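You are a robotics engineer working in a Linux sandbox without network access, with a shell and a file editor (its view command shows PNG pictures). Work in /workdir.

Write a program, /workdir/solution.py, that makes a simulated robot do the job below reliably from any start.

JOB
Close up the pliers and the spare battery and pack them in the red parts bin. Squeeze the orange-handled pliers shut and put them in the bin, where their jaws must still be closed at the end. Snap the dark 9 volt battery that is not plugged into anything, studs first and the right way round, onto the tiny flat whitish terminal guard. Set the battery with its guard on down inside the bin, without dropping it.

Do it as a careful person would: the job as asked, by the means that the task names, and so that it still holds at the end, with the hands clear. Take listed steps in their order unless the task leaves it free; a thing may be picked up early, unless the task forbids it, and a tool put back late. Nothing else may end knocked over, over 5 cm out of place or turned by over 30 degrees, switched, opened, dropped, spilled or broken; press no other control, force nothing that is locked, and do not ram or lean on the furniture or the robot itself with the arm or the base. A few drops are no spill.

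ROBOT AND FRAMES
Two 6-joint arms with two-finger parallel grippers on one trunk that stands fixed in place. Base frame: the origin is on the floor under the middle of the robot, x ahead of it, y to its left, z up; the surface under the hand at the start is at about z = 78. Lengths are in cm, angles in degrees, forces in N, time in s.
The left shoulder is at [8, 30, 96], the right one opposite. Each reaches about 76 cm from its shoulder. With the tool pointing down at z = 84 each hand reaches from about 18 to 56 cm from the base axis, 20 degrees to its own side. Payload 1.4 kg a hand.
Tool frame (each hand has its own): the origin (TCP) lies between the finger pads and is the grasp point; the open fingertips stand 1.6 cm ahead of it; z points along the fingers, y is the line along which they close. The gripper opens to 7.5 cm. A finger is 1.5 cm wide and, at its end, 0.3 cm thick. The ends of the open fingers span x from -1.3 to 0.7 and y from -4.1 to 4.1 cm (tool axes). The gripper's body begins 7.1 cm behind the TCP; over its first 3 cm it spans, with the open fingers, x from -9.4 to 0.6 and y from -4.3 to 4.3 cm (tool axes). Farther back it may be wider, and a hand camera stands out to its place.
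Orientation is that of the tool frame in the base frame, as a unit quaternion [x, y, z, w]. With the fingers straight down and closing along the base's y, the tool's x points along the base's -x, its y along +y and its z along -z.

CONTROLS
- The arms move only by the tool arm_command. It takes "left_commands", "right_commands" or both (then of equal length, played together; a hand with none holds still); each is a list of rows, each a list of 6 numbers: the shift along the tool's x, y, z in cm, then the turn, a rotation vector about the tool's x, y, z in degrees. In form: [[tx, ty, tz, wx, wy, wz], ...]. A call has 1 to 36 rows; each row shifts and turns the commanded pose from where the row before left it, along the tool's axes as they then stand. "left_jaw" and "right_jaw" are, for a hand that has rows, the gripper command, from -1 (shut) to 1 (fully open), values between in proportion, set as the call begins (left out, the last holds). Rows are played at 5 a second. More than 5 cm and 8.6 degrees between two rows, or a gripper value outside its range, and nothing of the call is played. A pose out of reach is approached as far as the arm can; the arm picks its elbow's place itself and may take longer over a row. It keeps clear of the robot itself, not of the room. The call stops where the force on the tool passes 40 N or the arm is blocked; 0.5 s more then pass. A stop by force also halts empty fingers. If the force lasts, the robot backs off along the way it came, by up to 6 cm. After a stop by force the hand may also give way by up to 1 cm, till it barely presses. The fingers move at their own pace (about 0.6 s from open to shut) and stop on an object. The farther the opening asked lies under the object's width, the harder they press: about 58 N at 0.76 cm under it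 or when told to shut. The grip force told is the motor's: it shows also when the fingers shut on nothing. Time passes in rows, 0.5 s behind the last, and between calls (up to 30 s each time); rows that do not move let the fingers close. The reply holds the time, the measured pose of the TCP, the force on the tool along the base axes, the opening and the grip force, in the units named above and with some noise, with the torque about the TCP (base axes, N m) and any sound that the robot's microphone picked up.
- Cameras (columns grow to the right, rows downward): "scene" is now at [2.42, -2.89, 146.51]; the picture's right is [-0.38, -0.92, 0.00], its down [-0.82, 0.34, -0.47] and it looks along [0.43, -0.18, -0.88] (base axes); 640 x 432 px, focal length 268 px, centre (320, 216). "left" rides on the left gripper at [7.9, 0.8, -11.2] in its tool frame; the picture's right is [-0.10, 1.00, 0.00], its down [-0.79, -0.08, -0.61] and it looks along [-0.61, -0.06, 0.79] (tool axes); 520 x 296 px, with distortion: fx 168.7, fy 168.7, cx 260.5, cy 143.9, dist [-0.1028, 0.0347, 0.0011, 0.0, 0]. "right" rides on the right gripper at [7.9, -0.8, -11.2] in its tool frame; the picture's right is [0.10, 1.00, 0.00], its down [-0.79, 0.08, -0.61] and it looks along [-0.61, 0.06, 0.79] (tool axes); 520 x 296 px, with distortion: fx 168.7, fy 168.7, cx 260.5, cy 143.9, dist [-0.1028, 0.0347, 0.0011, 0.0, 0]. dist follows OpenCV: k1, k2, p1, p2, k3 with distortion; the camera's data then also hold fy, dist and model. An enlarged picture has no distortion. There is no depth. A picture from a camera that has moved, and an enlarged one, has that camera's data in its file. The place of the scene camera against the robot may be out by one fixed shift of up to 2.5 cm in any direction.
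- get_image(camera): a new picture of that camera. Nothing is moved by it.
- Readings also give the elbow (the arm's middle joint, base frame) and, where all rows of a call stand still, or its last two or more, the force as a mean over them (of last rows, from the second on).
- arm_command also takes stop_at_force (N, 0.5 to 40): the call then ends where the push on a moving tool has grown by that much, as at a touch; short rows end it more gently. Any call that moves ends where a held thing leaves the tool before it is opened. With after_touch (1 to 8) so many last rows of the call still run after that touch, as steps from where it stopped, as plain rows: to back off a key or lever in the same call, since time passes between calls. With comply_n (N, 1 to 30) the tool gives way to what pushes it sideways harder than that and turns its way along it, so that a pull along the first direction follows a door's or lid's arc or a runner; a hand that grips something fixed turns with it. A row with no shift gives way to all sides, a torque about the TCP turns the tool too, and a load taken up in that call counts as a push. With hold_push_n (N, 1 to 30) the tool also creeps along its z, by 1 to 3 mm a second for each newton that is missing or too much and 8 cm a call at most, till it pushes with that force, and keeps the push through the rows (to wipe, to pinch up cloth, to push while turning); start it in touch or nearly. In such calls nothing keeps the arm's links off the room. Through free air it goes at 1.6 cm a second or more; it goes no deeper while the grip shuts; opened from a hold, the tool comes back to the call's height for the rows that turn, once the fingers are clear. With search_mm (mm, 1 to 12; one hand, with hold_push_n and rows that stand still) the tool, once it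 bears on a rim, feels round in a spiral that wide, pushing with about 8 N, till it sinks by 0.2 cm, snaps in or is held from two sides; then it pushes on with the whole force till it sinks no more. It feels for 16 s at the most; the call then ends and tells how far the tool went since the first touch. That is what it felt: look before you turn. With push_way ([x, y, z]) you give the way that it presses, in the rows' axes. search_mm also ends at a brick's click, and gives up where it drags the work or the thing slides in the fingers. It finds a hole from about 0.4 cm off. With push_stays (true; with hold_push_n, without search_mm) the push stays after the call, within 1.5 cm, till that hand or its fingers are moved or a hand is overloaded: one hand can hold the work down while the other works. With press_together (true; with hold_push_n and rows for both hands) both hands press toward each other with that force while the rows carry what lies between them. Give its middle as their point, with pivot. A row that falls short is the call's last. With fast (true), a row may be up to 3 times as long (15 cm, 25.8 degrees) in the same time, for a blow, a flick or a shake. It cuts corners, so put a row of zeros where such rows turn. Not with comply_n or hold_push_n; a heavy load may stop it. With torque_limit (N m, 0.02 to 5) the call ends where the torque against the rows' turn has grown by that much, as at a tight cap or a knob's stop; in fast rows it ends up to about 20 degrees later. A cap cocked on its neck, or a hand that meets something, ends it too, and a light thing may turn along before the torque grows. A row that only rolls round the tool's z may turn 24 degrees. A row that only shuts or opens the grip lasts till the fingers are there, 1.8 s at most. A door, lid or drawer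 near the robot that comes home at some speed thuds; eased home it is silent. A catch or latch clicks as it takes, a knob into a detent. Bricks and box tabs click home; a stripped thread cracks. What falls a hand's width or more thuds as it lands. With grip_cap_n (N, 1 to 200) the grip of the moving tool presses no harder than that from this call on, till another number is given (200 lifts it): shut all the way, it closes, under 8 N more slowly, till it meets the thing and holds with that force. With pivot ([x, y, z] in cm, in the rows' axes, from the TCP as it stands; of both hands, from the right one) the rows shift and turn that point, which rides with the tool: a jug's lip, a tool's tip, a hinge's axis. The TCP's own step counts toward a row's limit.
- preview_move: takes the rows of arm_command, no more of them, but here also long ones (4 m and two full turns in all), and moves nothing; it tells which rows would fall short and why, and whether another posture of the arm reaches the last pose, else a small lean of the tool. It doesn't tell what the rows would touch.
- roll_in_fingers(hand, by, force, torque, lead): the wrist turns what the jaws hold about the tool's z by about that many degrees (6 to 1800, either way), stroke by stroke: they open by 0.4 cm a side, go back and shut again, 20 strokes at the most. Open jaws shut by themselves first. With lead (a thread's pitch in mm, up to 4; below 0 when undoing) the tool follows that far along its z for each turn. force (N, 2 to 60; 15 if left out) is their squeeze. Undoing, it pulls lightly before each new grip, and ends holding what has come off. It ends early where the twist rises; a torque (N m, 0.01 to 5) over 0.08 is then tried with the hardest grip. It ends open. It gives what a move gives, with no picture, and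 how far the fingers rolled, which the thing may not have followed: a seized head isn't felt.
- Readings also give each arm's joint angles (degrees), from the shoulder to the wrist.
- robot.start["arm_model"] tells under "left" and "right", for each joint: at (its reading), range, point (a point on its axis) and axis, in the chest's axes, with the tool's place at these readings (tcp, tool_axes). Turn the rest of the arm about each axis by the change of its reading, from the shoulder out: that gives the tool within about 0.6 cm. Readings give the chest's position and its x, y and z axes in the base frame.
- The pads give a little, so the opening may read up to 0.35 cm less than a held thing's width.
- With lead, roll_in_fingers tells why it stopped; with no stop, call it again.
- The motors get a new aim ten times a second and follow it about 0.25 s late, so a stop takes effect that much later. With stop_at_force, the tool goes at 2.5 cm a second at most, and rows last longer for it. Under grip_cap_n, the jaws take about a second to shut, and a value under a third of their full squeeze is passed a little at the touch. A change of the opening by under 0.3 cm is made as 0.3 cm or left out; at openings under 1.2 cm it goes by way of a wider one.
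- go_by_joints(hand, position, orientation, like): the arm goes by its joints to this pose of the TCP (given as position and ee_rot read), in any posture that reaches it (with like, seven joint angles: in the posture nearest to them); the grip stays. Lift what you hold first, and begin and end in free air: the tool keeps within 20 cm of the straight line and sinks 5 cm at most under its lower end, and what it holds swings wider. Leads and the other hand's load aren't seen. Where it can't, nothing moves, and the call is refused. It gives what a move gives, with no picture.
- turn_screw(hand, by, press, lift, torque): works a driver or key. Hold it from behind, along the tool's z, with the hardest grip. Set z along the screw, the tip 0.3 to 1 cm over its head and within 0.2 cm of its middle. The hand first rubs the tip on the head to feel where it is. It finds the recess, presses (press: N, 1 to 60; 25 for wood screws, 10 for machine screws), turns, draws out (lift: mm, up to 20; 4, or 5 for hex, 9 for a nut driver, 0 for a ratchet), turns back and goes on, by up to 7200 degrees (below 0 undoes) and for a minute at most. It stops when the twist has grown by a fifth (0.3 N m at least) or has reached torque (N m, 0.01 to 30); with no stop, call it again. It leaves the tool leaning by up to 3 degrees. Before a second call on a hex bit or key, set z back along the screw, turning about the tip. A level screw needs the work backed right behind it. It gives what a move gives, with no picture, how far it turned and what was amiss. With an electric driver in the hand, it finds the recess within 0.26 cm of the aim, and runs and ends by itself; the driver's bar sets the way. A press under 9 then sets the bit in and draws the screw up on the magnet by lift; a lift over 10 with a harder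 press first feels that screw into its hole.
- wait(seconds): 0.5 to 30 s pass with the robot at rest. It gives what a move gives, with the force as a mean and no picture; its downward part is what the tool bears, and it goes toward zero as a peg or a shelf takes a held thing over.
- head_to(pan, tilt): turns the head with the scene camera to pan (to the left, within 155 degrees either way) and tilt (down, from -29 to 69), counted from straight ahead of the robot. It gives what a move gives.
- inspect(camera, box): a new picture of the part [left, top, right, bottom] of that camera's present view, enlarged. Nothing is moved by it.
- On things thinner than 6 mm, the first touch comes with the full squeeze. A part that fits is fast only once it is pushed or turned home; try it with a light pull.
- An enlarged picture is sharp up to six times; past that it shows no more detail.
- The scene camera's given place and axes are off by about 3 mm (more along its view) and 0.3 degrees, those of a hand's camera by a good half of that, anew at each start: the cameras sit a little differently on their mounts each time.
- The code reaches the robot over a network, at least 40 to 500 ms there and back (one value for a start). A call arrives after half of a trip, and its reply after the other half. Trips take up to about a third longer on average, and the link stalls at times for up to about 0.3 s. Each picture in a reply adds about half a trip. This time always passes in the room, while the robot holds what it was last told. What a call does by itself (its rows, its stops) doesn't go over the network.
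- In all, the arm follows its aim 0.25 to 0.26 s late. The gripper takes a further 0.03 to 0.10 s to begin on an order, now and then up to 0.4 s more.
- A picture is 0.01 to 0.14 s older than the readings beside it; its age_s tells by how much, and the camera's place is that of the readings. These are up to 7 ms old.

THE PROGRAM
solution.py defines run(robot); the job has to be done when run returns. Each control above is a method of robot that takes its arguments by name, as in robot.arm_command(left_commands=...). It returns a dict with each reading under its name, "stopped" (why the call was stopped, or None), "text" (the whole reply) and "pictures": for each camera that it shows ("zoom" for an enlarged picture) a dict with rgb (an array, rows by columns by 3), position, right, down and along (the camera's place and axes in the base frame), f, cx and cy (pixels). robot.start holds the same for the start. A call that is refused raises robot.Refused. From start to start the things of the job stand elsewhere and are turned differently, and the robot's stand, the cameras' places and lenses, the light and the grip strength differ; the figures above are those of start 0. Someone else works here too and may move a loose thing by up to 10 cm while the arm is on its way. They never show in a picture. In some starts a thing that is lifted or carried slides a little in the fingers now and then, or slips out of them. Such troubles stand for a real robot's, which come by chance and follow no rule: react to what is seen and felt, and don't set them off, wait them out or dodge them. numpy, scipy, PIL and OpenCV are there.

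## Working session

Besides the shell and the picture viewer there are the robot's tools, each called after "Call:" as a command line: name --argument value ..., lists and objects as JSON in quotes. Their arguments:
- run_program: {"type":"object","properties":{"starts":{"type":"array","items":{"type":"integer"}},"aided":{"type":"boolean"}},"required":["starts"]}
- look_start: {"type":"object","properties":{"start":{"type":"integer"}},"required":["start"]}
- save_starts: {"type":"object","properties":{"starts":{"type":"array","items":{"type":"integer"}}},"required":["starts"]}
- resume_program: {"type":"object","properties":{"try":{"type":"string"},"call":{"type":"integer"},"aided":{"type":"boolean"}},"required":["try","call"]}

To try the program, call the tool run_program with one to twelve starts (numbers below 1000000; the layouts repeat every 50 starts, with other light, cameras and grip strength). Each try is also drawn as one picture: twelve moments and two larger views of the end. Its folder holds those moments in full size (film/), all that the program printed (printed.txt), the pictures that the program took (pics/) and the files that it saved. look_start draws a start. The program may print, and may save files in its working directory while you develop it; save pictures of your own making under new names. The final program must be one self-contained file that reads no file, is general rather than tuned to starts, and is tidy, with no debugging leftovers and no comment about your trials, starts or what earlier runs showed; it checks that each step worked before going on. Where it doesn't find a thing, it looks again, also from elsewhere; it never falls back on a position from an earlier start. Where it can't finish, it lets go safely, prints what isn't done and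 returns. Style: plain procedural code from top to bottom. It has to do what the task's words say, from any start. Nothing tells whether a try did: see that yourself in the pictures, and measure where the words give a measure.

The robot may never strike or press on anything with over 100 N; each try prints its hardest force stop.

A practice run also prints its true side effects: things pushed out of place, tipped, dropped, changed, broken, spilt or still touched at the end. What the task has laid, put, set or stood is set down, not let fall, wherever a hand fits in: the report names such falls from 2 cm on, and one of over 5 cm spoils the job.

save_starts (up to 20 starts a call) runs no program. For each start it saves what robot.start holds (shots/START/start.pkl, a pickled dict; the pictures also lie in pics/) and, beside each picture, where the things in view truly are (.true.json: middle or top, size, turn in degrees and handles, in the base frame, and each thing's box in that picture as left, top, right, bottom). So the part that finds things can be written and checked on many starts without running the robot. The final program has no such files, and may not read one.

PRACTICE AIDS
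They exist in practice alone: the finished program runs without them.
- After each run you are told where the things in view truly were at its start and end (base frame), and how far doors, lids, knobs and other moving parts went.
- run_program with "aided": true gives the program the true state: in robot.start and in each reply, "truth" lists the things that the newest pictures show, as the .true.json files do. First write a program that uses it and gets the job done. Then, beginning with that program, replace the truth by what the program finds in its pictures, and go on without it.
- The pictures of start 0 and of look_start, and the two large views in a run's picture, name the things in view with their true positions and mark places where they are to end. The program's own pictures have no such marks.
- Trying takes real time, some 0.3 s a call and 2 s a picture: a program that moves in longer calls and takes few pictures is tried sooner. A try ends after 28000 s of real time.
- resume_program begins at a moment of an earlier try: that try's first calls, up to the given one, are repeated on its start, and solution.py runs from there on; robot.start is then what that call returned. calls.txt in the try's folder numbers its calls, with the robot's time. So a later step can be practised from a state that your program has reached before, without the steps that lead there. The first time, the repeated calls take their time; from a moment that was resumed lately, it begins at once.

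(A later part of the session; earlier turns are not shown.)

```bash
cd /workdir && cat src/c_sight.py
```

```text
# ---------------------------------------------------------------- pictures

GRID = block(np.arange(12, 84, 0.25), np.arange(-60, 60, 0.25), (TABLE,)).reshape(288, 480, 3)
WITHIN_REACH = (GRID[..., 0] < 76) & (abs(GRID[..., 1]) < 52)
ON_TABLE = np.eye(3)
HALF_TURN = frame(axes=turn("z", 180))


def as_view(picture, correction):
    pose = frame(picture["position"], Rotation.from_matrix(np.c_[picture["right"], picture["down"], picture["along"]]).as_matrix())
    return {"rgb": picture["rgb"], "pose": correction @ pose, "f": picture["f"], "centre": np.array([picture["cx"], picture["cy"]])}


def project(view, points):
    local = (points - view["pose"][:3, 3]) @ view["pose"][:3, :3]
    return view["centre"] + view["f"] * local[..., :2] / np.maximum(local[..., 2:], 0.1)


def whole_view(camera):
    return cameras[camera] if camera == "scene" else dict(cameras[camera], pose=tool(camera) @ cameras[camera]["pose"])


def picture(camera, points, margin=0.0):
    """An enlarged picture of the part of the view in which the points lie, with so many cm around them."""
    whole = whole_view(camera)
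    size = np.array(whole["rgb"].shape[1::-1])
    pixels = np.clip(project(whole, points), 0, size)
    extent = np.ptp(pixels, axis=0) + 2 * margin * whole["f"] / norm(points - whole["pose"][:3, 3], axis=1).min()
    half = size / 2 * np.clip((extent / size).max(), 1 / 6, 1)
    middle = np.clip((pixels.min(0) + pixels.max(0)) / 2, half, size - half)
    box = [int(round(value)) for value in np.r_[middle - half, middle + half]]
    correction = frame((0, 0, state["head error"])) if camera == "scene" else tool(camera) @ inv(reading(camera))
    return dict(as_view(link["robot"].inspect(camera=camera, box=box)["pictures"]["zoom"], correction), camera=camera)


def picture_of(camera, name, margin):
    return picture(camera, apply(things[name], shape_of(name)["points"]), margin)


def pierced(eye, points, pose, planes, margin=0.0, beyond=False):
    """Whether the lines of sight to the points pass through a convex piece, before the points or also beyond them."""
    normals = planes[:, :3] @ pose[:3, :3].T
    outside = normals @ (eye - pose[:3, 3]) + planes[:, 3] - margin
    rates = (points - eye) @ normals.T + 1e-9
    crossings = -outside / rates
    enter, leave = np.where(rates < 0, crossings, 0).max(1), np.where(rates > 0, crossings, 9).min(1)
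    return np.maximum(enter, 0) < (leave if beyond else np.minimum(leave, 1 - 0.6 / norm(points - eye, axis=1)))


def in_sight(hand, pose, points, margin):
    """Whether the camera of a hand at that pose shows the points, well clear of its fingers and by a margin of the bin."""
    view = dict(cameras[hand], pose=pose @ cameras[hand]["pose"])
    shown = (abs(project(view, points) / view["centre"] - 1) < 0.75).all(1)
    for place, body, clear in ((pose, hand_shape(hand, gap_of(hand)), 0.8), (things["bin"], bin_shape(), margin)):
        for part in body["pieces"][:5]:
            shown &= ~pierced(view["pose"][:3, 3], points, place, part["planes"], clear)
    return shown


def outline(view, name, pose, body=None):
    """The points of a thing's outline that the view shows, the ways out of the outline there and their colour cues."""
    body = body or shape_of(name)
    eye = view["pose"][:3, 3]
    points, ways, first, second = (body["edges"] @ pose[:3, :3].T).transpose(1, 0, 2)
    points = points + pose[:3, 3]
    rays = points - eye
    out = np.cross(rays, ways)
    pixels = project(view, points)
    keep = ((rays * first).sum(1) * (rays * second).sum(1) < 0) & (norm(out, axis=1) > 0.3 * norm(rays, axis=1))
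    keep &= (pixels > 4).all(1) & (pixels < np.array(view["rgb"].shape[1::-1]) - 5).all(1)
    out = out[keep] * (np.sign((out * (first + second)).sum(1)) / (norm(out, axis=1) + 1e-9))[keep, None]
    points, cues = points[keep], body["cues"][keep].astype(int)
    hidden = np.any([pierced(eye, points + 0.05 * out, pose, part["planes"], beyond=True) for part in body["pieces"]], 0) & (cues < LABEL)
    for other in set(things) - {name}:
        for part in shape_of(other)["pieces"]:
            hidden |= pierced(eye, points, things[other], part["planes"], 0.1, beyond=other != "bin" and name != "battery")
            if other == "bin" and name == "pliers":
                cues[(cues == GRIP) & pierced(eye, points, things[other], part["planes"], beyond=True)] = GRIP_ON_RED
    if view["camera"] != "scene":
        for part in hand_shape(view["camera"], gap_of(view["camera"]))["pieces"][:5]:
            hidden |= pierced(eye, points, tool(view["camera"]), part["planes"], 0.2, beyond=True)
    return points[~hidden], out[~hidden], cues[~hidden]


def across(view, out):
    """The outline's normals in the picture."""
    normals = out @ view["pose"][:3, :2]
    return normals / norm(normals, axis=1)[:, None]


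def contrast(view, blur, pixels, normals, cues):
    """How much each point's cue falls from inside to outside, at each of its places in the picture."""
    result = np.full(pixels.shape[:2], -1, "f4")
    for cue in np.unique(cues):
        some = cues == cue
        for mix in CUES[cue]:
            if (mix, blur) not in view:
                smooth = cv2.GaussianBlur(view["rgb"] @ np.float32(mix), (0, 0), blur)
                view[mix, blur] = np.dstack([cv2.Sobel(smooth, -1, way, 1 - way, ksize=1) for way in (1, 0)]) * (-1.25 * blur / 255)
            slopes = cv2.remap(view[mix, blur], pixels[some].astype("f4"), None, cv2.INTER_LINEAR)
            result[some] = np.maximum(result[some], (slopes * normals[some, None]).sum(2))
    return result


def pixels_per_cm(view, name, pose):
    return view["f"] / norm(middle_of(name, pose) - view["pose"][:3, 3])


def search(view, name, poses, reach, axes=ON_TABLE):
    """Slides the thing from each of the poses along the first two axes. Gives how well its outline fits at best, and where."""
    scale = pixels_per_cm(view, name, poses[0])
    step = max(2 / scale, reach / 14)
    shifts = block(*[np.arange(-(reach // step), reach // step + 1) * step] * 2, (0,)) @ axes.T
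    best = -1, poses[0]
    for pose in poses:
        points, out, cues = outline(view, name, pose)
        if len(points) > 20:
            points, out, cues = (values[::len(points) // 70 + 1] for values in (points, out, cues))
            falls = contrast(view, min(round(step * scale), 8), project(view, points[:, None] + shifts), across(view, out), cues)
            scores = np.clip(falls, -0.03, 0.12).mean(0)
            if scores.max() > best[0]:
                best = scores.max(), moved(pose, shifts[scores.argmax()])
    return best


def fit(view, name, pose, spread, prior=None, axes=ON_TABLE, about=None):
    """Pulls the outline onto the picture's edges. Gives the share of it that then lies on an edge, and the pose.

    spread tells how far the pose may be from the prior along the axes and round them (about a point), in cm and degrees.
    """
    prior, stiffness = pose if prior is None else prior, np.array(spread, float) ** -2
    about = middle_of(name, prior) if about is None else about
    extent = min(shape_of(name)["size"] * pixels_per_cm(view, name, pose), 500)
    leeway = max(1.5, extent / 125)
    for span in np.geomspace(max(extent / 16, 6), 2 * leeway, 8):
        points, out, cues = outline(view, name, pose)
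        if len(points) < 25:
            return 0.0, pose
        normals, trials = across(view, out), np.linspace(-span, span, 41)
        falls = contrast(view, 1.2 if span < 10 else 2, project(view, points)[:, None] + normals[:, None] * trials[:, None], normals, cues)
        best = (falls * (1 - 0.4 * (trials / span) ** 2)).argmax(1)
        peaks = falls[np.arange(len(points)), best]
        lobes = np.maximum(falls - 0.6 * peaks[:, None], 0) * (abs(trials - trials[best, None]) < 3)
        offsets = lobes @ trials / (lobes.sum(1) + 1e-9)
        middle = apply(pose @ inv(prior), about)
        gains = view["f"] / ((points - view["pose"][:3, 3]) @ view["pose"][:3, 2]) / norm(out @ view["pose"][:3, :2], axis=1)
        effects = gains[:, None] * np.c_[out @ axes, np.radians(np.cross(points - middle, out) @ axes)]
        away = np.r_[(middle - about) @ axes, difference(prior, pose)[1] @ axes]
        change, noise = np.zeros(6), span / 4
        for _ in range(6):
            weights = np.clip(peaks / 0.1, 0, 1) ** 2 / (1 + ((offsets - effects @ change) / noise) ** 2) ** 2 / noise ** 2 / 4
            change = np.linalg.solve(effects.T * weights @ effects + np.diag(stiffness), effects.T * weights @ offsets - stiffness * away)
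        pose = moved(turned(pose, rotation(axes @ change[3:]), middle), axes @ change[:3])
    return np.mean((abs(offsets - effects @ change) < leeway) & (peaks > 0.03)), pose


def spun(name, pose, angles, axis=(0, 0, 1)):
    return [turned(pose, rotation(np.multiply(axis, angle)), middle_of(name, pose)) for angle in angles]


# ---------------------------------------------------------------- finding the things

def from_above(view, height):
    """Maps over the table's grid, at that height, of where the view shows each colour."""
    rgb = cv2.remap(view["rgb"], project(view, GRID + (0, 0, height)).astype("f4"), None, cv2.INTER_LINEAR) + 6.0
    red, green, blue = rgb.transpose(2, 0, 1)
    wood = np.median(rgb[(red > 1.15 * green) & (red < 1.9 * green) & (green > 1.35 * blue)], axis=0)
    shown = rgb.sum(2) > 18
    red, green, blue = np.log(rgb / wood).transpose(2, 0, 1)
    warm, cool = red - green, blue - green
    return {"wood": (abs(warm) < 0.25) & (cool < 0.4) & (red > -0.8), "bin": warm > 0.3,
            "pliers": (warm > 0.3) & (cool < 0.4) & (red > 0), "battery": (red < -0.75) & (warm < 0.25) & shown,
            "guard": (blue > 0.55) & (cool > 0.4) & (warm < 0)}


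def blurred(mask, cm):
    return cv2.GaussianBlur(mask.astype("f4"), (0, 0), cm * 4)


def likely_places(view, name):
    """Places where the view shows a patch of the thing's colour and size that is no other known thing, the likeliest first."""
    height, size = {"bin": (6, 6), "pliers": (1, 4), "battery": (2.3, 1), "guard": (0.3, 0.8)}[name]
    colours = from_above(view, height)
    score = blurred(colours[name], size)
    if name in ("battery", "guard"):
        score -= 1.5 * blurred(~colours["wood"] & ~colours["bin"], 3)
    peaks = (score == cv2.dilate(score, np.ones((8 * int(size + 1) + 1,) * 2))) & (score > 0.03) & WITHIN_REACH
    places = GRID[peaks][np.argsort(GRID[peaks][:, 0] / 200 - score[peaks])]
    known = [(things[other], shape_of(other)) for other in set(things) - {"bin"}]
    for pose, body in (known + [(tool(hand), hand_shape(hand, gap_of(hand))) for hand in SIDE]) * (name != "bin"):
        for part in body["pieces"][:5 if body["size"] > 25 else None]:
            places = places[~pierced(view["pose"][:3, 3], places + (0, 0, height), pose, part["planes"], 0.5, beyond=True)]
    return places[:3]


def refind(view, name, pose, reach):
    """Fits a thing near a pose. Gives the share of its outline that fits, and the pose."""
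    pose = search(view, name, spun(name, pose, (-10, -5, 0, 5, 10)), reach)[1]
    tilt = 1.5 if name == "battery" else 0.2
    share, pose = fit(view, name, pose, (3, 3, 1.5 if name == "bin" else 0.6, tilt, tilt, 10))
    if name != "pliers":
        return share, pose
    trials = []
    for state["opening"] in sorted({min(max(state["opening"] + more, 0), PLIERS_OPEN) for more in range(-6, 7, 3)}):
        trials.append((*fit(view, "pliers", pose, (1, 1, 0.3, 0.2, 0.2, 4)), state["opening"]))
    share, pose, state["opening"] = max(trials, key=lambda trial: trial[0] - trial[2] / 200)
    return share, pose


def backing(view, name, share, pose):
    """The share of an outline that fits, counted less where little of the outline shows."""
    return share * min(len(outline(view, name, pose)[0]) / {"bin": 100, "pliers": 130, "battery": 70, "guard": 70}[name], 1)


def guesses(view, name, last):
    """Close pictures, each with a rough pose for the thing: where it was last, then at the likely places for it."""
    if last is not None and backing(view, name, 1, last) > 0.6:
        yield picture(view["camera"], apply(last, shape_of(name)["points"]), 2.5), last
    reach = {"bin": 5, "pliers": 5, "battery": 2, "guard": 1}[name]
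    forms = [(state["opening"], state["face"], side) for side in ((0, 0), (90, 0), (0, 90))[:3 if name == "battery" else 1]]
    if name == "pliers":
        forms = [(opening, face, (0, 0)) for opening in range(PLIERS_OPEN, -1, -5) for face in (1, -1)]
    for place in likely_places(view, name):
        close = picture(view["camera"], place + block((0,), (0,), (0, 9 if name == "bin" else 2)), shape_of(name)["size"] / 2 + reach)
        trials = []
        for state["opening"], state["face"], side in forms:
            pose = levelled(name, frame(place, turn("xy", side)) @ frame(-shape_of(name)["middle"]))
            angles = range(-180, 0 if reach < 5 and 90 not in side else 180, 10 if reach < 5 else 6)
            pose = search(close, name, spun(name, pose, angles), reach)[1]
            share, pose = fit(close, name, pose, (3, 3, 1.5 if name == "bin" else 0.3, 0.5, 0.5, 8))
            if name == "battery":
                share, pose = refind(close, name, levelled(name, pose), 1)
            trials.append((backing(close, name, share, pose) - 0.1 * any(side), pose, state["opening"], state["face"]))
            if trials[-1][0] > 0.9 and name == "pliers":
                break
        _, pose, state["opening"], state["face"] = max(trials, key=lambda trial: trial[0])
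        yield close, levelled(name, pose)


def find(view, name, last):
    """Keeps the pose of a thing at which its outline fits best, of all the guesses, if that is good enough."""
    best = {"bin": 0.6, "pliers": 0.68, "battery": 0.6, "guard": 0.75}[name], None, None, state["opening"], state["face"]
    for close, pose in guesses(view, name, last):
        share, pose = refind(close, name, pose, 1.5)
        best = max(best, (backing(close, name, share, pose), close, pose, state["opening"], state["face"]), key=lambda trial: trial[0])
        if best[0] > 0.8:
            break
    _, close, pose, state["opening"], state["face"] = best
    if close:
        if name == "bin" and view["camera"] == "scene":
            state["head error"] += TABLE - pose[2, 3]
        things[name] = levelled(name, pose)
        if name == "guard":
            find_ring(close)


def face_on(view, pose, height, half=(1.3, 0.7)):
    """The brightness over a thing's face at that height of its frame, 20 cells to the cm, with its x along the rows."""
    cells = block(np.linspace(-half[0], half[0], round(40 * half[0]) + 1), np.linspace(-half[1], half[1], round(40 * half[1]) + 1), (height,))
    pixels = project(view, apply(pose, cells)).astype("f4").reshape(round(40 * half[0]) + 1, -1, 2)
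    return cv2.remap(view["rgb"].mean(2, dtype="f4"), pixels, None, cv2.INTER_LINEAR)


def find_ring(view):
    """Turns the guard's frame so that its ring, which casts more shade than its small stud, lies toward +x."""
    face = face_on(view, things["guard"], GUARD_TOP + 0.1)
    shade = np.maximum(np.median(face) - face, 0) ** 2
    if shade[:len(face) // 2].sum() > shade[len(face) // 2:].sum():
        things["guard"] = things["guard"] @ HALF_TURN


def read_studs(view):
    """How much the carried battery's end looks as believed, with its small stud toward +x, and how much the other way round."""
    face = np.sqrt(face_on(view, things["battery"], 0.05, (6, 6)))
    face += dice.normal(0, 0.1, face.shape)     # blank parts must match nothing
    scores = {1: 0, -1: 0}
    for scale in (19, 21, 23):
        radii = norm(np.mgrid[-12:13, -12:13], axis=0) / scale
        ring, stud = (cv2.matchTemplate(face, blurred(pattern, 0.25), cv2.TM_CCOEFF_NORMED, mask=(radii < 0.52).astype("f4"))
                      for pattern in (abs(radii - 0.36) < 0.06, radii < 0.28))
        for way, aside in itertools.product(scores, range(-7, 8)):
            scores[way] = max(scores[way], np.minimum(stud, np.roll(ring, (way * round(1.27 * scale), aside), (0, 1))).max())
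    return scores.values()


def map_free_table(view):
    """Keeps, for each place on the grid, how far it is from the table's edge and from all that is not part of the job."""
    wood = cv2.morphologyEx(from_above(view, 0)["wood"].astype("u1"), cv2.MORPH_OPEN, np.ones((9, 9)))
    top = cv2.fillConvexPoly(np.zeros_like(wood), cv2.convexHull(cv2.findNonZero(wood)), 1)
    free = cv2.morphologyEx(wood, cv2.MORPH_CLOSE, np.ones((3, 3))).ravel() > 0
    for name in set(things) - {"bin"}:
        for part in shape_of(name)["pieces"]:
            free[~free] = pierced(view["pose"][:3, 3], GRID.reshape(-1, 3)[~free], things[name], part["planes"], 1.5, beyond=True)
    state["free"] = cv2.distanceTransform(free.reshape(top.shape) * top, cv2.DIST_L2, 5) / 4
```

```bash
cd /workdir && cat src/d_motion.py src/e_look.py
```

```text
# ---------------------------------------------------------------- moving

STIFFNESS = np.array([80, 80, 80, 12, 10, 10])      # of the joints, N m per radian
SHOULDER = np.array([0, 1, 0, 0, 0, 0])
FIRM = 33           # N, the hardest push


def note(reply):
    link.update(reply)
    if held:
        things[held["name"]] = tool(held["hand"]) @ held["pose"]
    if "snap" in str(reply.get("heard")) and held.get("name") == "battery":
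        state["guarded"] = True


def apart(pose, other):
    """How far apart poses are, in cm, with 2.5 degrees counted as a cm."""
    shift, angle = difference(pose, other)
    return np.maximum(norm(shift, axis=-1), norm(angle, axis=-1) / 2.5)


def joint_effects(hand, q):
    """How the tool shifts and turns (rows) for a degree of each joint (columns)."""
    return np.concatenate(difference(tool_poses(hand, q), tool_poses(hand, q + np.eye(6))), -1).T


def carry_error(hand, start):
    """Much of the error in a hand's readings lies in its joints' zeros, so it changes on the way from the start."""
    old, new = (joint_effects(hand, q) * (1, 1, 1, 2, 2, 2) for q in joints(hand, np.array([start, tool(hand)]))[0])
    off = np.r_[error[hand][0], rotation_vector(error[hand][1])]
    off += (new - old) @ old.T @ np.linalg.solve(old @ old.T + np.diag((2.4, 2.4, 2.4, 0.6, 0.6, 0.6)), off)
    error[hand] = off[:3], rotation(off[3:])
    note({})


def setting_out(hand):
    """Where the hand is, leaving out that part of its lag which only large turns of the joints would make good."""
    q, weights = joints(hand, as_seen(hand, wanted[hand]))[0], np.array((1, 1, 1, 0.25, 0.25, 0.25))
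    effects, lag = joint_effects(hand, q).T * weights, np.concatenate(difference(wanted[hand], reading(hand))) * weights
    return as_read(hand, tool_poses(hand, q + np.linalg.solve(effects @ effects.T + 0.007 * np.eye(6), effects @ lag))[0])


def strain(hand):
    return aim[hand][:3, 3] - reading(hand)[:3, 3]


def command(hand, poses):
    """Moves the hand's aim by the steps from where the hand is through the poses."""
    way = [setting_out(hand), *as_read(hand, tool_poses(hand, joints(hand, poses)[0]))]
    wanted[hand] = way[-1]
    play(hand, way)


def play(hand, poses):
    """Moves the hand's aim by the steps between the poses."""
    way = [poses[0]]
    for pose in poses[1:]:
        count = int(apart(way[-1], pose) / 3) + 1
        way += list(between(way[-1], pose, np.arange(1, count + 1) / count))
    steps = inv(way[:-1]) @ way[1:]
    note(link["robot"].arm_command(**{hand + "_commands": np.c_[steps[:, :3, 3], rotation_vector(steps[:, :3, :3])].tolist()}))
    aim[hand] = aim[hand] @ inv(way[0]) @ way[-1]
    stopped = link["stopped"] or "out of reach" in link["text"] and f"the {hand} arm is at the end of its reach"
    if stopped:
        aim[hand] = wanted[hand] = reading(hand)
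    if held.get("hand") == hand and gap_of(hand) < held["gap"] - 1:
        name = held["name"]
        held.clear()
        things[name] = levelled(name, things[name])
        raise Trouble(f"the {name} slipped out of the fingers")
    if stopped:
        raise Trouble(stopped)


def set_gap(hand, gap, force=200):
    note(link["robot"].arm_command(**{hand + "_commands": [[0.0] * 6], hand + "_jaw": 2 * gap / FULL_GAP - 1}, grip_cap_n=force))
    note(link["robot"].wait(seconds=0.5))


def follow(hand, path, carefully, watch=False):
    """Goes along a path, watching the bin if told so; carefully, in short steps and no further if the hand is held up."""
    length = np.r_[0, np.cumsum(apart(path[:-1], path[1:]))]
    step, rows = (0.6, 2) if carefully else (2, 7)
    marks = path[np.searchsorted(length, np.linspace(0, length[-1], int(length[-1] / step) + 2)[1:] - 1e-6)]
    before = strain(hand)
    for count, first in enumerate(range(0, len(marks), rows)):
        start = tool(hand)
        command(hand, marks[first:first + rows])
        carry_error(hand, start)
        if carefully and norm(strain(hand) - before) > 4.5:
            command(hand, moved(tool(hand), before - strain(hand)))
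            raise Trouble(f"the {hand} hand was held up")
        if watch and (count % 3 == 2 or not carefully):
            sight_bin(hand, 1.0 if carefully else 2.5)


def settle(hand, goal, tolerance=0.15):
    for _ in range(4):
        if apart(tool(hand), goal) > tolerance:
            command(hand, goal)


def rise(hand, height=HOVER):
    follow(hand, raised(tool(hand), np.linspace(0, height, 50)), carefully=True)


def lower(hand, goal, beyond=0.0):
    """Goes straight down to the goal, or so far beyond it, unless the hand meets something. Gives the least height over the goal.

    High above the goal a lag is more likely the joints' friction than a touch, so more of it is borne there.
    """
    free, limit = strain(hand)[2], 2.0
    while (height := tool(hand)[2, 3] - goal[2, 3]) > 0.07 - beyond:
        step = min(0.6 if height > 1.5 else 0.3, height + beyond)
        command(hand, raised(goal, height - step))
        if height - (tool(hand)[2, 3] - goal[2, 3]) > max(0.5 * step, 0.08):
            free, limit = min(free, strain(hand)[2]), 0.8
        elif free - strain(hand)[2] > np.clip(1.5 * height, limit, 3.5):
            height = tool(hand)[2, 3] - goal[2, 3]
            command(hand, raised(goal, height + 0.7 * (free - strain(hand)[2])))
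            break
    return height


def hop(hand, goal):
    """Lifts the hand and brings it down at a goal nearby; from the end of one hop the next is exact to some tenths of a mm.

    The shoulder lifts alone till its play is taken up, or the wrist would drag what lies under the hand. All joints
    then come in from one side at an even pace, so that their friction and play leave them alike each time.
    """
    up = joints(hand, raised(tool(hand), np.array([0, 0.6, 1.2])))[0]
    q, above = joints(hand, raised(goal, np.array([0, 2.2])))[0]
    bend = np.copysign(max(2 - abs(above[2] - q[2]), 0), above[2] - q[2])
    descent = np.outer((1, 1, 0.75, 0.5, 0.25, 0), above - q + (-0.8, 0, bend, -bend, 1.6, 1.6))
    wanted[hand] = as_read(hand, goal)
    play(hand, as_read(hand, tool_poses(hand, np.vstack([up[0] + (up - up[0]) * SHOULDER, q + descent]))))


def nodded(hand, depths):
    """The tool's poses as the shoulder alone takes it down by these depths."""
    q = joints(hand, tool(hand))[0]
    heights = tool_poses(hand, q + np.outer((0, 1), SHOULDER))[:, 2, 3]
    return tool_poses(hand, q + np.outer(depths, SHOULDER) / (heights[0] - heights[1]))


def press(hand, point):
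    """Pushes straight down on a point that the hand bears on, harder and harder till the guard snaps on, and eases off."""
    q = joints(hand, tool(hand))[0]
    start = tool_poses(hand, q)[0]
    rises = apply(tool_poses(hand, q + np.eye(6)) @ inv(start), point)[:, 2] - point[2]
    aims = tool_poses(hand, q - np.outer(np.arange(60), np.degrees(np.degrees(rises) / 100 / STIFFNESS)))
    push = 0
    while not state["guarded"] and (more := min(int((FIRM - norm(link[hand + "_contact_force"])) * 0.6), 6, len(aims) - 1 - push)) > 0:
        play(hand, aims[push:push + more + 1])
        push += more
    if push:
        play(hand, aims[np.linspace(push, 0, 12).round().astype(int)])


def travel(hand, goal):
    """Takes the hand to the goal. Before a tight last stretch it looks anew; it gives up there if its load has slid."""
    for last_stretch in (False, True):
        path, least = route(hand, goal)
        room = room_to_pass(hand, path[::10])
        if least < min(room[0], 0) - 0.5:
            raise Trouble(f"the {hand} hand has no free way")
        roomy = np.flatnonzero(room > 2) * 10
        start, end = (len(path), len(path)) if last_stretch or not len(roomy) else (roomy[0], roomy[-1] + 1)
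        if start > 0:
            follow(hand, path[:start + 1], carefully=True, watch=start == len(path))
        if end > start + 1:
            follow(hand, path[start:end], carefully=False, watch=end < len(path))
        if end == len(path):
            break
        if held.get("hand") == hand and check_grip() > 0.6:
            return False
    settle(hand, goal, 0.4)
    return True


def park(*hands):
    for hand in hands:
        if apart(tool(hand), parked(hand)) > 4:
            travel(hand, parked(hand))


def withdraw():
    """Takes both hands up from whatever they are near, and parks them."""
    for hand in sorted(SIDE, key=lambda hand: -apart(tool(hand), parked(hand))):
        if tool(hand)[2, 3] < TABLE + 7:
            rise(hand)
        park(hand)


# ---------------------------------------------------------------- looking

def correct(hand, change):
    """Sets the hand's readings right, so that what it saw at some pose comes to lie at change @ pose."""
    shift, angle = difference(reading(hand), change @ tool(hand))
    error[hand] = shift, rotation(angle)
    note({})


def sight_bin(hand, reach=2.5):
    """Sets the hand's readings right by the bin, if its camera shows enough of that. reach tells how far off they may be.

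    Where the bin does not show as expected, the head looks whether it still stands in its place.
    """
    known = things["bin"]
    if len(outline(whole_view(hand), "bin", known)[0]) < 30 + 20 * min(reach, 3):
        return False
    view = picture_of(hand, "bin", reach)
    pose = search(view, "bin", spun("bin", known, np.arange(-2, 3) * reach * 0.6), reach)[1] if reach > 1 else known
    for _ in range(2):
        share, pose = fit(view, "bin", pose, reach * np.array((0.3, 0.3, 0.2, 0.6, 0.6, 0.6)), known, about=tool(hand)[:3, 3])
    if share > 0.6:
        correct(hand, known @ inv(pose))
    elif share < 0.45:
        seen = search(picture_of("scene", "bin", 10), "bin", spun("bin", known, range(-40, 41, 5)), 10)[1]
        if apart(seen, known) > 2.2:
            raise Trouble("the bin has been moved")
    return share > 0.6


def look(hand, name, reach=2.5, moved_itself=True):
    """Finds a thing that lies before the hand's camera anew, and sets the hand's height and tilt right by it.

    Where the thing is not taken to have moved, the rest of the difference is put down to the hand as well.
    """
    opening = state["opening"]
    share, pose = refind(picture_of(hand, name, reach), name, things[name], reach)
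    if share < 0.55:
        state["opening"] = opening
        raise Trouble(f"the {name} cannot be seen in the expected place")
    if moved_itself:
        things[name] = levelled(name, pose)
    correct(hand, things[name] @ inv(pose))


def check_grip():
    """Finds how the carried thing lies in the fingers, if the camera shows that. Gives how far it has slid.

    Where it does not lie as believed, it is tried swung and slid between the pads; a large change has to fit much better.
    """
    name, hand, before = held["name"], held["hand"], held["pose"]
    view, axes, middle = picture_of(hand, name, 1.0), tool(hand)[:3, [0, 2, 1]], tool(hand)[:3, 3]
    share, pose = fit(view, name, things[name], (0.3, 0.3, 0.2, 1, 1, 1), axes=axes, about=middle)
    trials = [(0.5, things[name]), (share, pose)]
    if share < 0.78 and name != "guard":
        angles = np.vstack([np.outer(np.arange(-36, 37, 6), axes[:, 2]), np.outer((-3, 3), things[name][:3, 2])])
        for swung in (turned(things[name], rotation(angle), middle) for angle in angles):
            for start in (swung, search(view, name, [swung], 1.2, axes)[1]):
                share, pose = fit(view, name, start, (0.5, 0.5, 0.2, 2, 2, 4), axes=axes, about=middle)
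                shift, angle = apply(pose @ inv(things[name]), middle) - middle, difference(things[name], pose)[1]
                trials.append((backing(view, name, share, pose) - 0.05 - norm(shift) / 15 - norm(angle) / 200, pose))
    held.update(pose=inv(tool(hand)) @ max(trials, key=lambda trial: trial[0])[1], gap=gap_of(hand))
    note({})
    return norm(apply(held["pose"], shape_of(name)["points"]) - apply(before, shape_of(name)["points"]), axis=1).max()


def misfit(height):
    """The shift and the turn that would bring the carried battery square over the guard, from so far above its studs."""
    hand = held["hand"]
    view = picture(hand, np.vstack([apply(things[name], shape_of(name)["points"]) for name in ("battery", "guard")]), 0.8)
    battery = fit(view, "battery", things["battery"], (0.15, 0.15, 0.1, 0.7, 0.7, 0.7), axes=tool(hand)[:3, [0, 2, 1]])[1]
    held["pose"], things["battery"] = inv(tool(hand)) @ battery, battery
    table = lowest(battery, block((-0.7, 0.7), (-0.2, 0.2), (0,))) - height - STUDS_MEET
    guard = search(view, "guard", spun("guard", resting("guard", things["guard"], table), (-10, -5, 0, 5, 10)), 0.8)[1]
    share, guard = fit(view, "guard", guard, (1, 1, 0.01, 0.1, 0.1, 10))
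    if share < 0.5:
        raise Trouble("the guard cannot be seen under the battery")
    things["guard"] = levelled("guard", guard)
    shift, angle = difference(battery, guard)
    return shift * (1, 1, 0), angle * (0, 0, 1)


def check_guard():
    """Looks whether the guard hangs under the lifted battery or still lies on the table; a snap that was heard counts too."""
    view = picture(held["hand"], np.array([things[name][:3, 3] for name in ("battery", "guard")]), 2.5)
    heard, state["guarded"] = state["guarded"], False
    lying = fit(view, "guard", search(view, "guard", [things["guard"]], 1.0)[1], (0.5, 0.5, 0.3, 0.2, 0.2, 5))[0]
    hanging = fit(view, "guard", things["battery"] @ frame((0, 0, -GUARD_TOP)), (0.15, 0.15, 0.1, 1, 1, 2))[0]
    state["guarded"] = bool(hanging + 0.6 * heard > lying + 0.5)


def look_out(places, chances):
    """Takes a free hand to where its camera shows the likeliest of the places from nearby. Gives the hand and what it shows."""
    offers = []
    for hand in sorted(set(SIDE) - {held.get("hand")}):
        poses = frame(dice.uniform((26, -42, 91), (64, 42, 104), (1500, 3)), pointing(*dice.uniform((-80, -10), (80, 50), (1500, 2)).T[..., None]))
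        poses = poses[joints(hand, poses)[1] > 8]
        for pose in poses[room_to_pass(hand, poses) > AMPLE + 1]:
            offers.append((hand, pose, in_sight(hand, pose, places, 0.3) * np.clip(2 - norm(places - pose[:3, 3], axis=1) / 25, 0, 1)))
    hand, pose, shown = max(offers, key=lambda offer: offer[2] @ chances)
    travel(hand, pose)
    sight_bin(hand)
    return hand, shown


def seek(camera, names, before):
    """Looks with a camera for those of the things that are still missing. Gives the ones that remain so."""
    if missing := [name for name in names if name not in things]:
        view = picture(camera, GRID.reshape(-1, 3))
        for name in missing:
            find(view, name, before.get(name))
    return [name for name in names if name not in things]


def places_for(names, before):
    """Points at which missing things may be, and their chances: on the things as they last lay, and on the table around."""
    bodies = [apply(before[name], shape_of(name)["points"]) for name in names if name in before]
    table = GRID[::10, ::10][WITHIN_REACH[::10, ::10]] + (0, 0, 1.5)
    away = np.min([norm(table - points.mean(0), axis=1) for points in bodies or [things["bin"][None, :3, 3]]], axis=0)
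    return np.vstack([table, *bodies]), np.concatenate([1 / (1 + (away / 7) ** 4), *[np.full(len(body), 600 / len(body)) for body in bodies]])


def survey(names):
    """Finds the bin and these things from the head, and whatever it misses from the hands, in one place after another.

    After repeated trouble the hands look for all of them, from nearer by. What was last known to lie in the bin, and
    shows nowhere, is taken to lie there still.
    """
    withdraw()
    before = dict(things)
    packed = [name for name in things if is_packed(name)]
    for name in ("bin", *names):
        things.pop(name, None)
    if all(seek(camera, ["bin"], before) for camera in ("scene", *SIDE)):
        things.update(before)
        raise Trouble("the bin cannot be found")
    for name in packed:
        (before if name in names else things)[name] = things["bin"] @ inv(before["bin"]) @ before[name]
    missing = seek("scene", names, before) if state["troubles"] % 4 < 3 else names
    for hand in SIDE:
        sight_bin(hand, 6.0)
    places, chances = places_for(missing, before)
    for _ in range(6):
        if missing:
            hand, shown = look_out(places, chances)
            chances *= 1 - 0.97 * shown
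            missing = seek(hand, names, before)
            park(hand)
    things.update({name: before[name] for name in missing if name in packed})
    map_free_table(picture("scene", GRID.reshape(-1, 3)))
    for name in set(missing) - set(packed):
        raise Trouble(f"the {name} cannot be found")
    if "battery" in names:
        state["studs seen"] = False
```

```bash
cd /workdir && cat src/f_job.py
```

```text
# ---------------------------------------------------------------- handling

THINGS = ("pliers", "battery", "guard")
ROUNDS = 20         # steps that are begun at most, counting those that are begun again
SHUT = 3            # degrees of opening up to which the pliers count as shut


def close_round(name, hand, grip, width):
    """Brings the open fingers down round a thing and shuts them."""
    park(other_hand(hand))
    set_gap(hand, min(width + PLAY_TO_GRIP, FULL_GAP))
    travel(hand, raised(on_floor(things[name] @ grip), HOVER))
    look(hand, name, moved_itself=sight_bin(hand))
    if rooms(name, things[name][None], [(hand, grip, width, 0)])[0, 0] < -0.3:
        raise Trouble(f"the {name} lies where the {hand} hand has no room")
    settle(hand, raised(on_floor(things[name] @ grip), HOVER - 1))
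    look(hand, name, 0.7)
    beyond = 0.8 if name == "guard" else 0
    if lower(hand, on_floor(things[name] @ grip), beyond) > 0.5 + beyond:
        rise(hand)
        raise Trouble(f"the fingers did not get down beside the {name}")
    set_gap(hand, 0, 20 if name == "guard" else 200)


def open_and_rise(hand, play):
    held.clear()
    set_gap(hand, min(gap_of(hand) + play, FULL_GAP))
    rise(hand)


def pick_up(name, hand, grip, width):
    close_round(name, hand, grip, width)
    if not 1.2 < gap_of(hand) < width + 0.5:
        open_and_rise(hand, 2 * PLAY_TO_GRIP)
        raise Trouble(f"the fingers did not shut on the {name}")
    pose = inv(tool(hand)) @ things[name]
    pose = squared(pose, (0, 1, 0), apply(pose, grip[:3, 3]))
    if name == "pliers":
        pose = pose @ turned(np.eye(4), turn("z", FLANKS * state["face"]), grip[:3, 3])
    held.update(name=name, hand=hand, gap=gap_of(hand), pose=moved(pose, apply(pose, grip[:3, 3]) * (0, -1, 0)))
    rise(hand)
    check_grip()


def set_down(goal):
    """Lowers the carried thing till it bears on what is under it and lets go. On the table it looks whether that has stayed."""
    name, hand = held["name"], held["hand"]
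    settle(hand, raised(goal, HOVER) @ inv(held["pose"]))
    if abs(lower(hand, goal @ inv(held["pose"]), beyond=1.2)) > 1.15:
        rise(hand)
        raise Trouble(f"the {name} did not come down where it should")
    things[name] = levelled(name, things[name])
    open_and_rise(hand, PLAY_TO_LEAVE + 0.2 if in_bin(name, goal) else PLAY_TO_GRIP)
    if not is_packed(name):
        look(hand, name, 1.5)


def bring_over(name, goals, onto=None):
    """Carries a thing till it hangs over one of the goals, gripping it anew on the way where need be. Gives that goal."""
    for _ in range(12):
        hand, grip, width, goal, final = choose(name, goals(name), onto)
        if not held:
            pick_up(name, hand, grip, width)
        elif onto and not state["studs seen"]:
            look_at_studs()
        elif travel(hand, raised(goal, HOVER) @ grip) and check_grip() < 0.8:
            if final:
                return goal
            set_down(goal)
    raise Trouble(f"the {name} could not be brought into place")


def look_at_studs():
    """Turns the battery's studs toward the other hand's camera, and its frame so that the small stud lies toward +x."""
    hand, camera = held["hand"], other_hand(held["hand"])
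    set_gap(camera, 1.5)
    places = GRID[::8, ::8][state["free"][::8, ::8] > 5]
    poses = frame(dice.choice(places, 20000) + np.outer(dice.uniform(5, 20, 20000), (0, 0, 1)), Rotation.random(20000, dice).as_matrix())
    rays = poses[:, :3, 3] - whole_view(camera)["pose"][:3, 3]
    facing = (rays * poses[:, :3, 2]).sum(1) / norm(rays, axis=1)
    q, slack = joints(hand, poses @ inv(held["pose"]))
    cost = norm(rays, axis=1) / 20 - 4 * facing + poses[:, 2, 3] / 10 + abs(q - joints(hand, tool(hand))[0]).max(1) / 60
    good = np.flatnonzero((facing > 0.75) & (slack > 8) & (norm(rays, axis=1) > 25) & in_sight(camera, tool(camera), poses[:, :3, 3], 3))
    good = good[room_to_pass(hand, poses[good] @ inv(held["pose"])) > AMPLE]
    if not len(good):
        raise Trouble("the battery's studs cannot be turned toward a camera")
    travel(hand, poses[good[cost[good].argmin()]] @ inv(held["pose"]))
    check_grip()
    believed, other_way = read_studs(picture(camera, things["battery"][None, :3, 3], 5.5))
    set_gap(camera, FULL_GAP)
    state["studs seen"] = abs(believed - other_way) > 0.2
    if state["studs seen"] and other_way > believed:
        held["pose"] = held["pose"] @ HALF_TURN
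        note({})


# ---------------------------------------------------------------- the job

def squeeze_pliers():
    grips = grips_of("jaws")
    worth = enough(rooms("pliers", things["pliers"][None], grips)[:, 0]) - [grip[3] for grip in grips]
    hand, grip, width, _ = grips[worth.argmax()]
    if worth.max() < enough(-0.4):
        raise Trouble("no hand has room to squeeze the pliers")
    close_round("pliers", hand, grip, width)
    state["opening"] = 0
    open_and_rise(hand, PLAY_TO_GRIP)
    look(hand, "pliers", 1.5)
    if state["opening"] > SHUT:
        raise Trouble("the pliers did not shut")


def pack_pliers():
    if held and held["name"] != "pliers":
        let_go()
    if state["opening"] > SHUT and not held:
        squeeze_pliers()
    if not is_packed("pliers"):
        set_down(bring_over("pliers", goals_in_bin))


def line_up(level, offset):
    """Hops till the shoulder's arc would land the battery's studs on the guard's, off by so much.

    The studs meet a little above the level at which they come to bear on each other.
    """
    hand = held["hand"]
    goal = raised(tool(hand), 1.4)
    for count in range(12):
        hop(hand, goal)
        height = tool(hand)[2, 3] - level
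        shift, angle = misfit(height)
        start, end = apply(nodded(hand, (0, 1)), held["pose"][:3, 3])
        miss = (shift + offset - (end - start) * (height - 0.1)) * (1, 1, 0)
        if height < 0.7 and norm(miss) < 0.07 and norm(angle) < 2.5:
            break
        goal = turned(tool(hand), rotation(angle), things["battery"][:3, 3])
        goal = moved(goal, (miss + (end - start) * (height - 0.5)) * (1 if count < 2 else 0.6))


def seat_battery(offset, drift):
    """Sets the battery's studs on the guard's, off by so much, presses and lifts it again.

    Once touched, the guard goes along with the battery. So a first touch only tells its height, and the battery is
    lined up just above that. What a landing still misses by is added to the drift that the next one allows for.
    """
    hand = held["hand"]
    seated = frame((0, 0, STUDS_MEET)) @ inv(held["pose"])
    settle(hand, raised(things["guard"] @ seated, 2))
    look(hand, "guard", 0.7)
    lower(hand, things["guard"] @ seated, beyond=1.0)
    level = tool(hand)[2, 3]
    for tolerance in (0.13, 0.15, 0.18, 0.2):
        if state["guarded"]:
            break
        line_up(level, offset + drift)
        for _ in range(3):
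            if (height := tool(hand)[2, 3] - level) > 0.1:
                play(hand, as_read(hand, nodded(hand, np.linspace(0, height + 0.1, 4))))
        miss = misfit(0)[0] + offset
        log('MISS', miss[:2], 'offset', offset[:2], 'drift', drift[:2])
        drift += 0.35 * miss
        if norm(miss) < tolerance:
            break
    press(hand, things["battery"][:3, 3])
    hop(hand, raised(tool(hand), 1.5))
    rise(hand, HOVER - 1.5)


def make_room_for_snapping():
    """Moves the guard to a better place, where the battery could hardly be set onto it as it lies."""
    if held.get("name") == "battery" and ease_of_snapping(things["guard"][None])[0] < enough(1):
        set_down(bring_over("battery", goals_on_table))
    if held.get("name") == "guard" or not held and ease_of_snapping(things["guard"][None])[0] < ease_of_snapping(goals_on_table("guard")[0]).max() - 0.15:
        set_down(bring_over("guard", goals_for_guard))


def snap_battery():
    make_room_for_snapping()
    bring_over("battery", goals_on_guard, "guard")
    sight_bin(held["hand"])
    drift = np.zeros(3)
    for offset in ((0, 0), (0, 0), (0.1, 0), (-0.05, 0.09), (-0.05, -0.09)):
        look(held["hand"], "guard")
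        seat_battery(np.r_[offset, 0], drift)
        check_grip()
        check_guard()
        if state["guarded"]:
            return
    set_down(bring_over("battery", goals_on_table))
    raise Trouble("the battery does not snap onto the guard")


def pack_battery():
    set_down(bring_over("battery", goals_in_bin))


def steps_left():
    """The steps that are not done, as far as is known, each with the words that tell so."""
    steps = [(is_packed("pliers") and state["opening"] <= SHUT, pack_pliers, "the pliers are not packed shut"),
             (state["guarded"], snap_battery, "the guard is not on the battery"),
             (state["guarded"] and is_packed("battery"), pack_battery, "the battery is not packed")]
    return [(step, words) for done, step, words in steps if not done]


def let_go():
    """Puts down what is still carried: on free table, or failing that on what lies under it."""
    try:
        set_down(bring_over(held["name"], goals_on_table))
    except Trouble:
        if held:
            lower(held["hand"], resting(held["name"], things[held["name"]]) @ inv(held["pose"]), beyond=1.2)
            open_and_rise(held["hand"], PLAY_TO_GRIP)


def begin(robot):
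    link["robot"] = robot
    note(robot.start)
    state.update({"opening": PLIERS_OPEN, "face": 1, "guarded": False, "studs seen": False, "head error": 0.0, "troubles": 0})
    for hand in SIDE:
        error[hand], aim[hand], wanted[hand] = (np.zeros(3), np.eye(3)), reading(hand), reading(hand)
        cameras[hand] = dict(as_view(robot.start["pictures"][hand], inv(reading(hand))), camera=hand)
    note(robot.head_to(pan=0, tilt=57))
    cameras["scene"] = dict(as_view(robot.get_image(camera="scene")["pictures"]["scene"], np.eye(4)), camera="scene")


def run(robot):
    """Looks round after each step, and goes on with the first one that is not seen to be done."""
    begin(robot)
    for _ in range(ROUNDS):
        try:
            if state["guarded"]:
                things.pop("guard", None)
            names = [name for name in THINGS[:2 if state["guarded"] else 3] if name != held.get("name")]
            survey([name for name in names if not (held and is_packed(name))])
            if not steps_left():
                break
            if held.get("troubles", 0) > 1:
                let_go()
            steps_left()[0][0]()
            state["troubles"] = 0
        except (Trouble, robot.Refused) as trouble:
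            print(f"Trouble: {trouble}.")
            state["troubles"] += 1
            if held:
                held["troubles"] = held.get("troubles", 0) + 1
    try:
        if held:
            let_go()
        withdraw()
    except (Trouble, robot.Refused) as trouble:
        print(f"Trouble: {trouble}.")
    print("Not done: " + "; ".join(words for _, words in steps_left()) + "." if steps_left() else "Done.")
```

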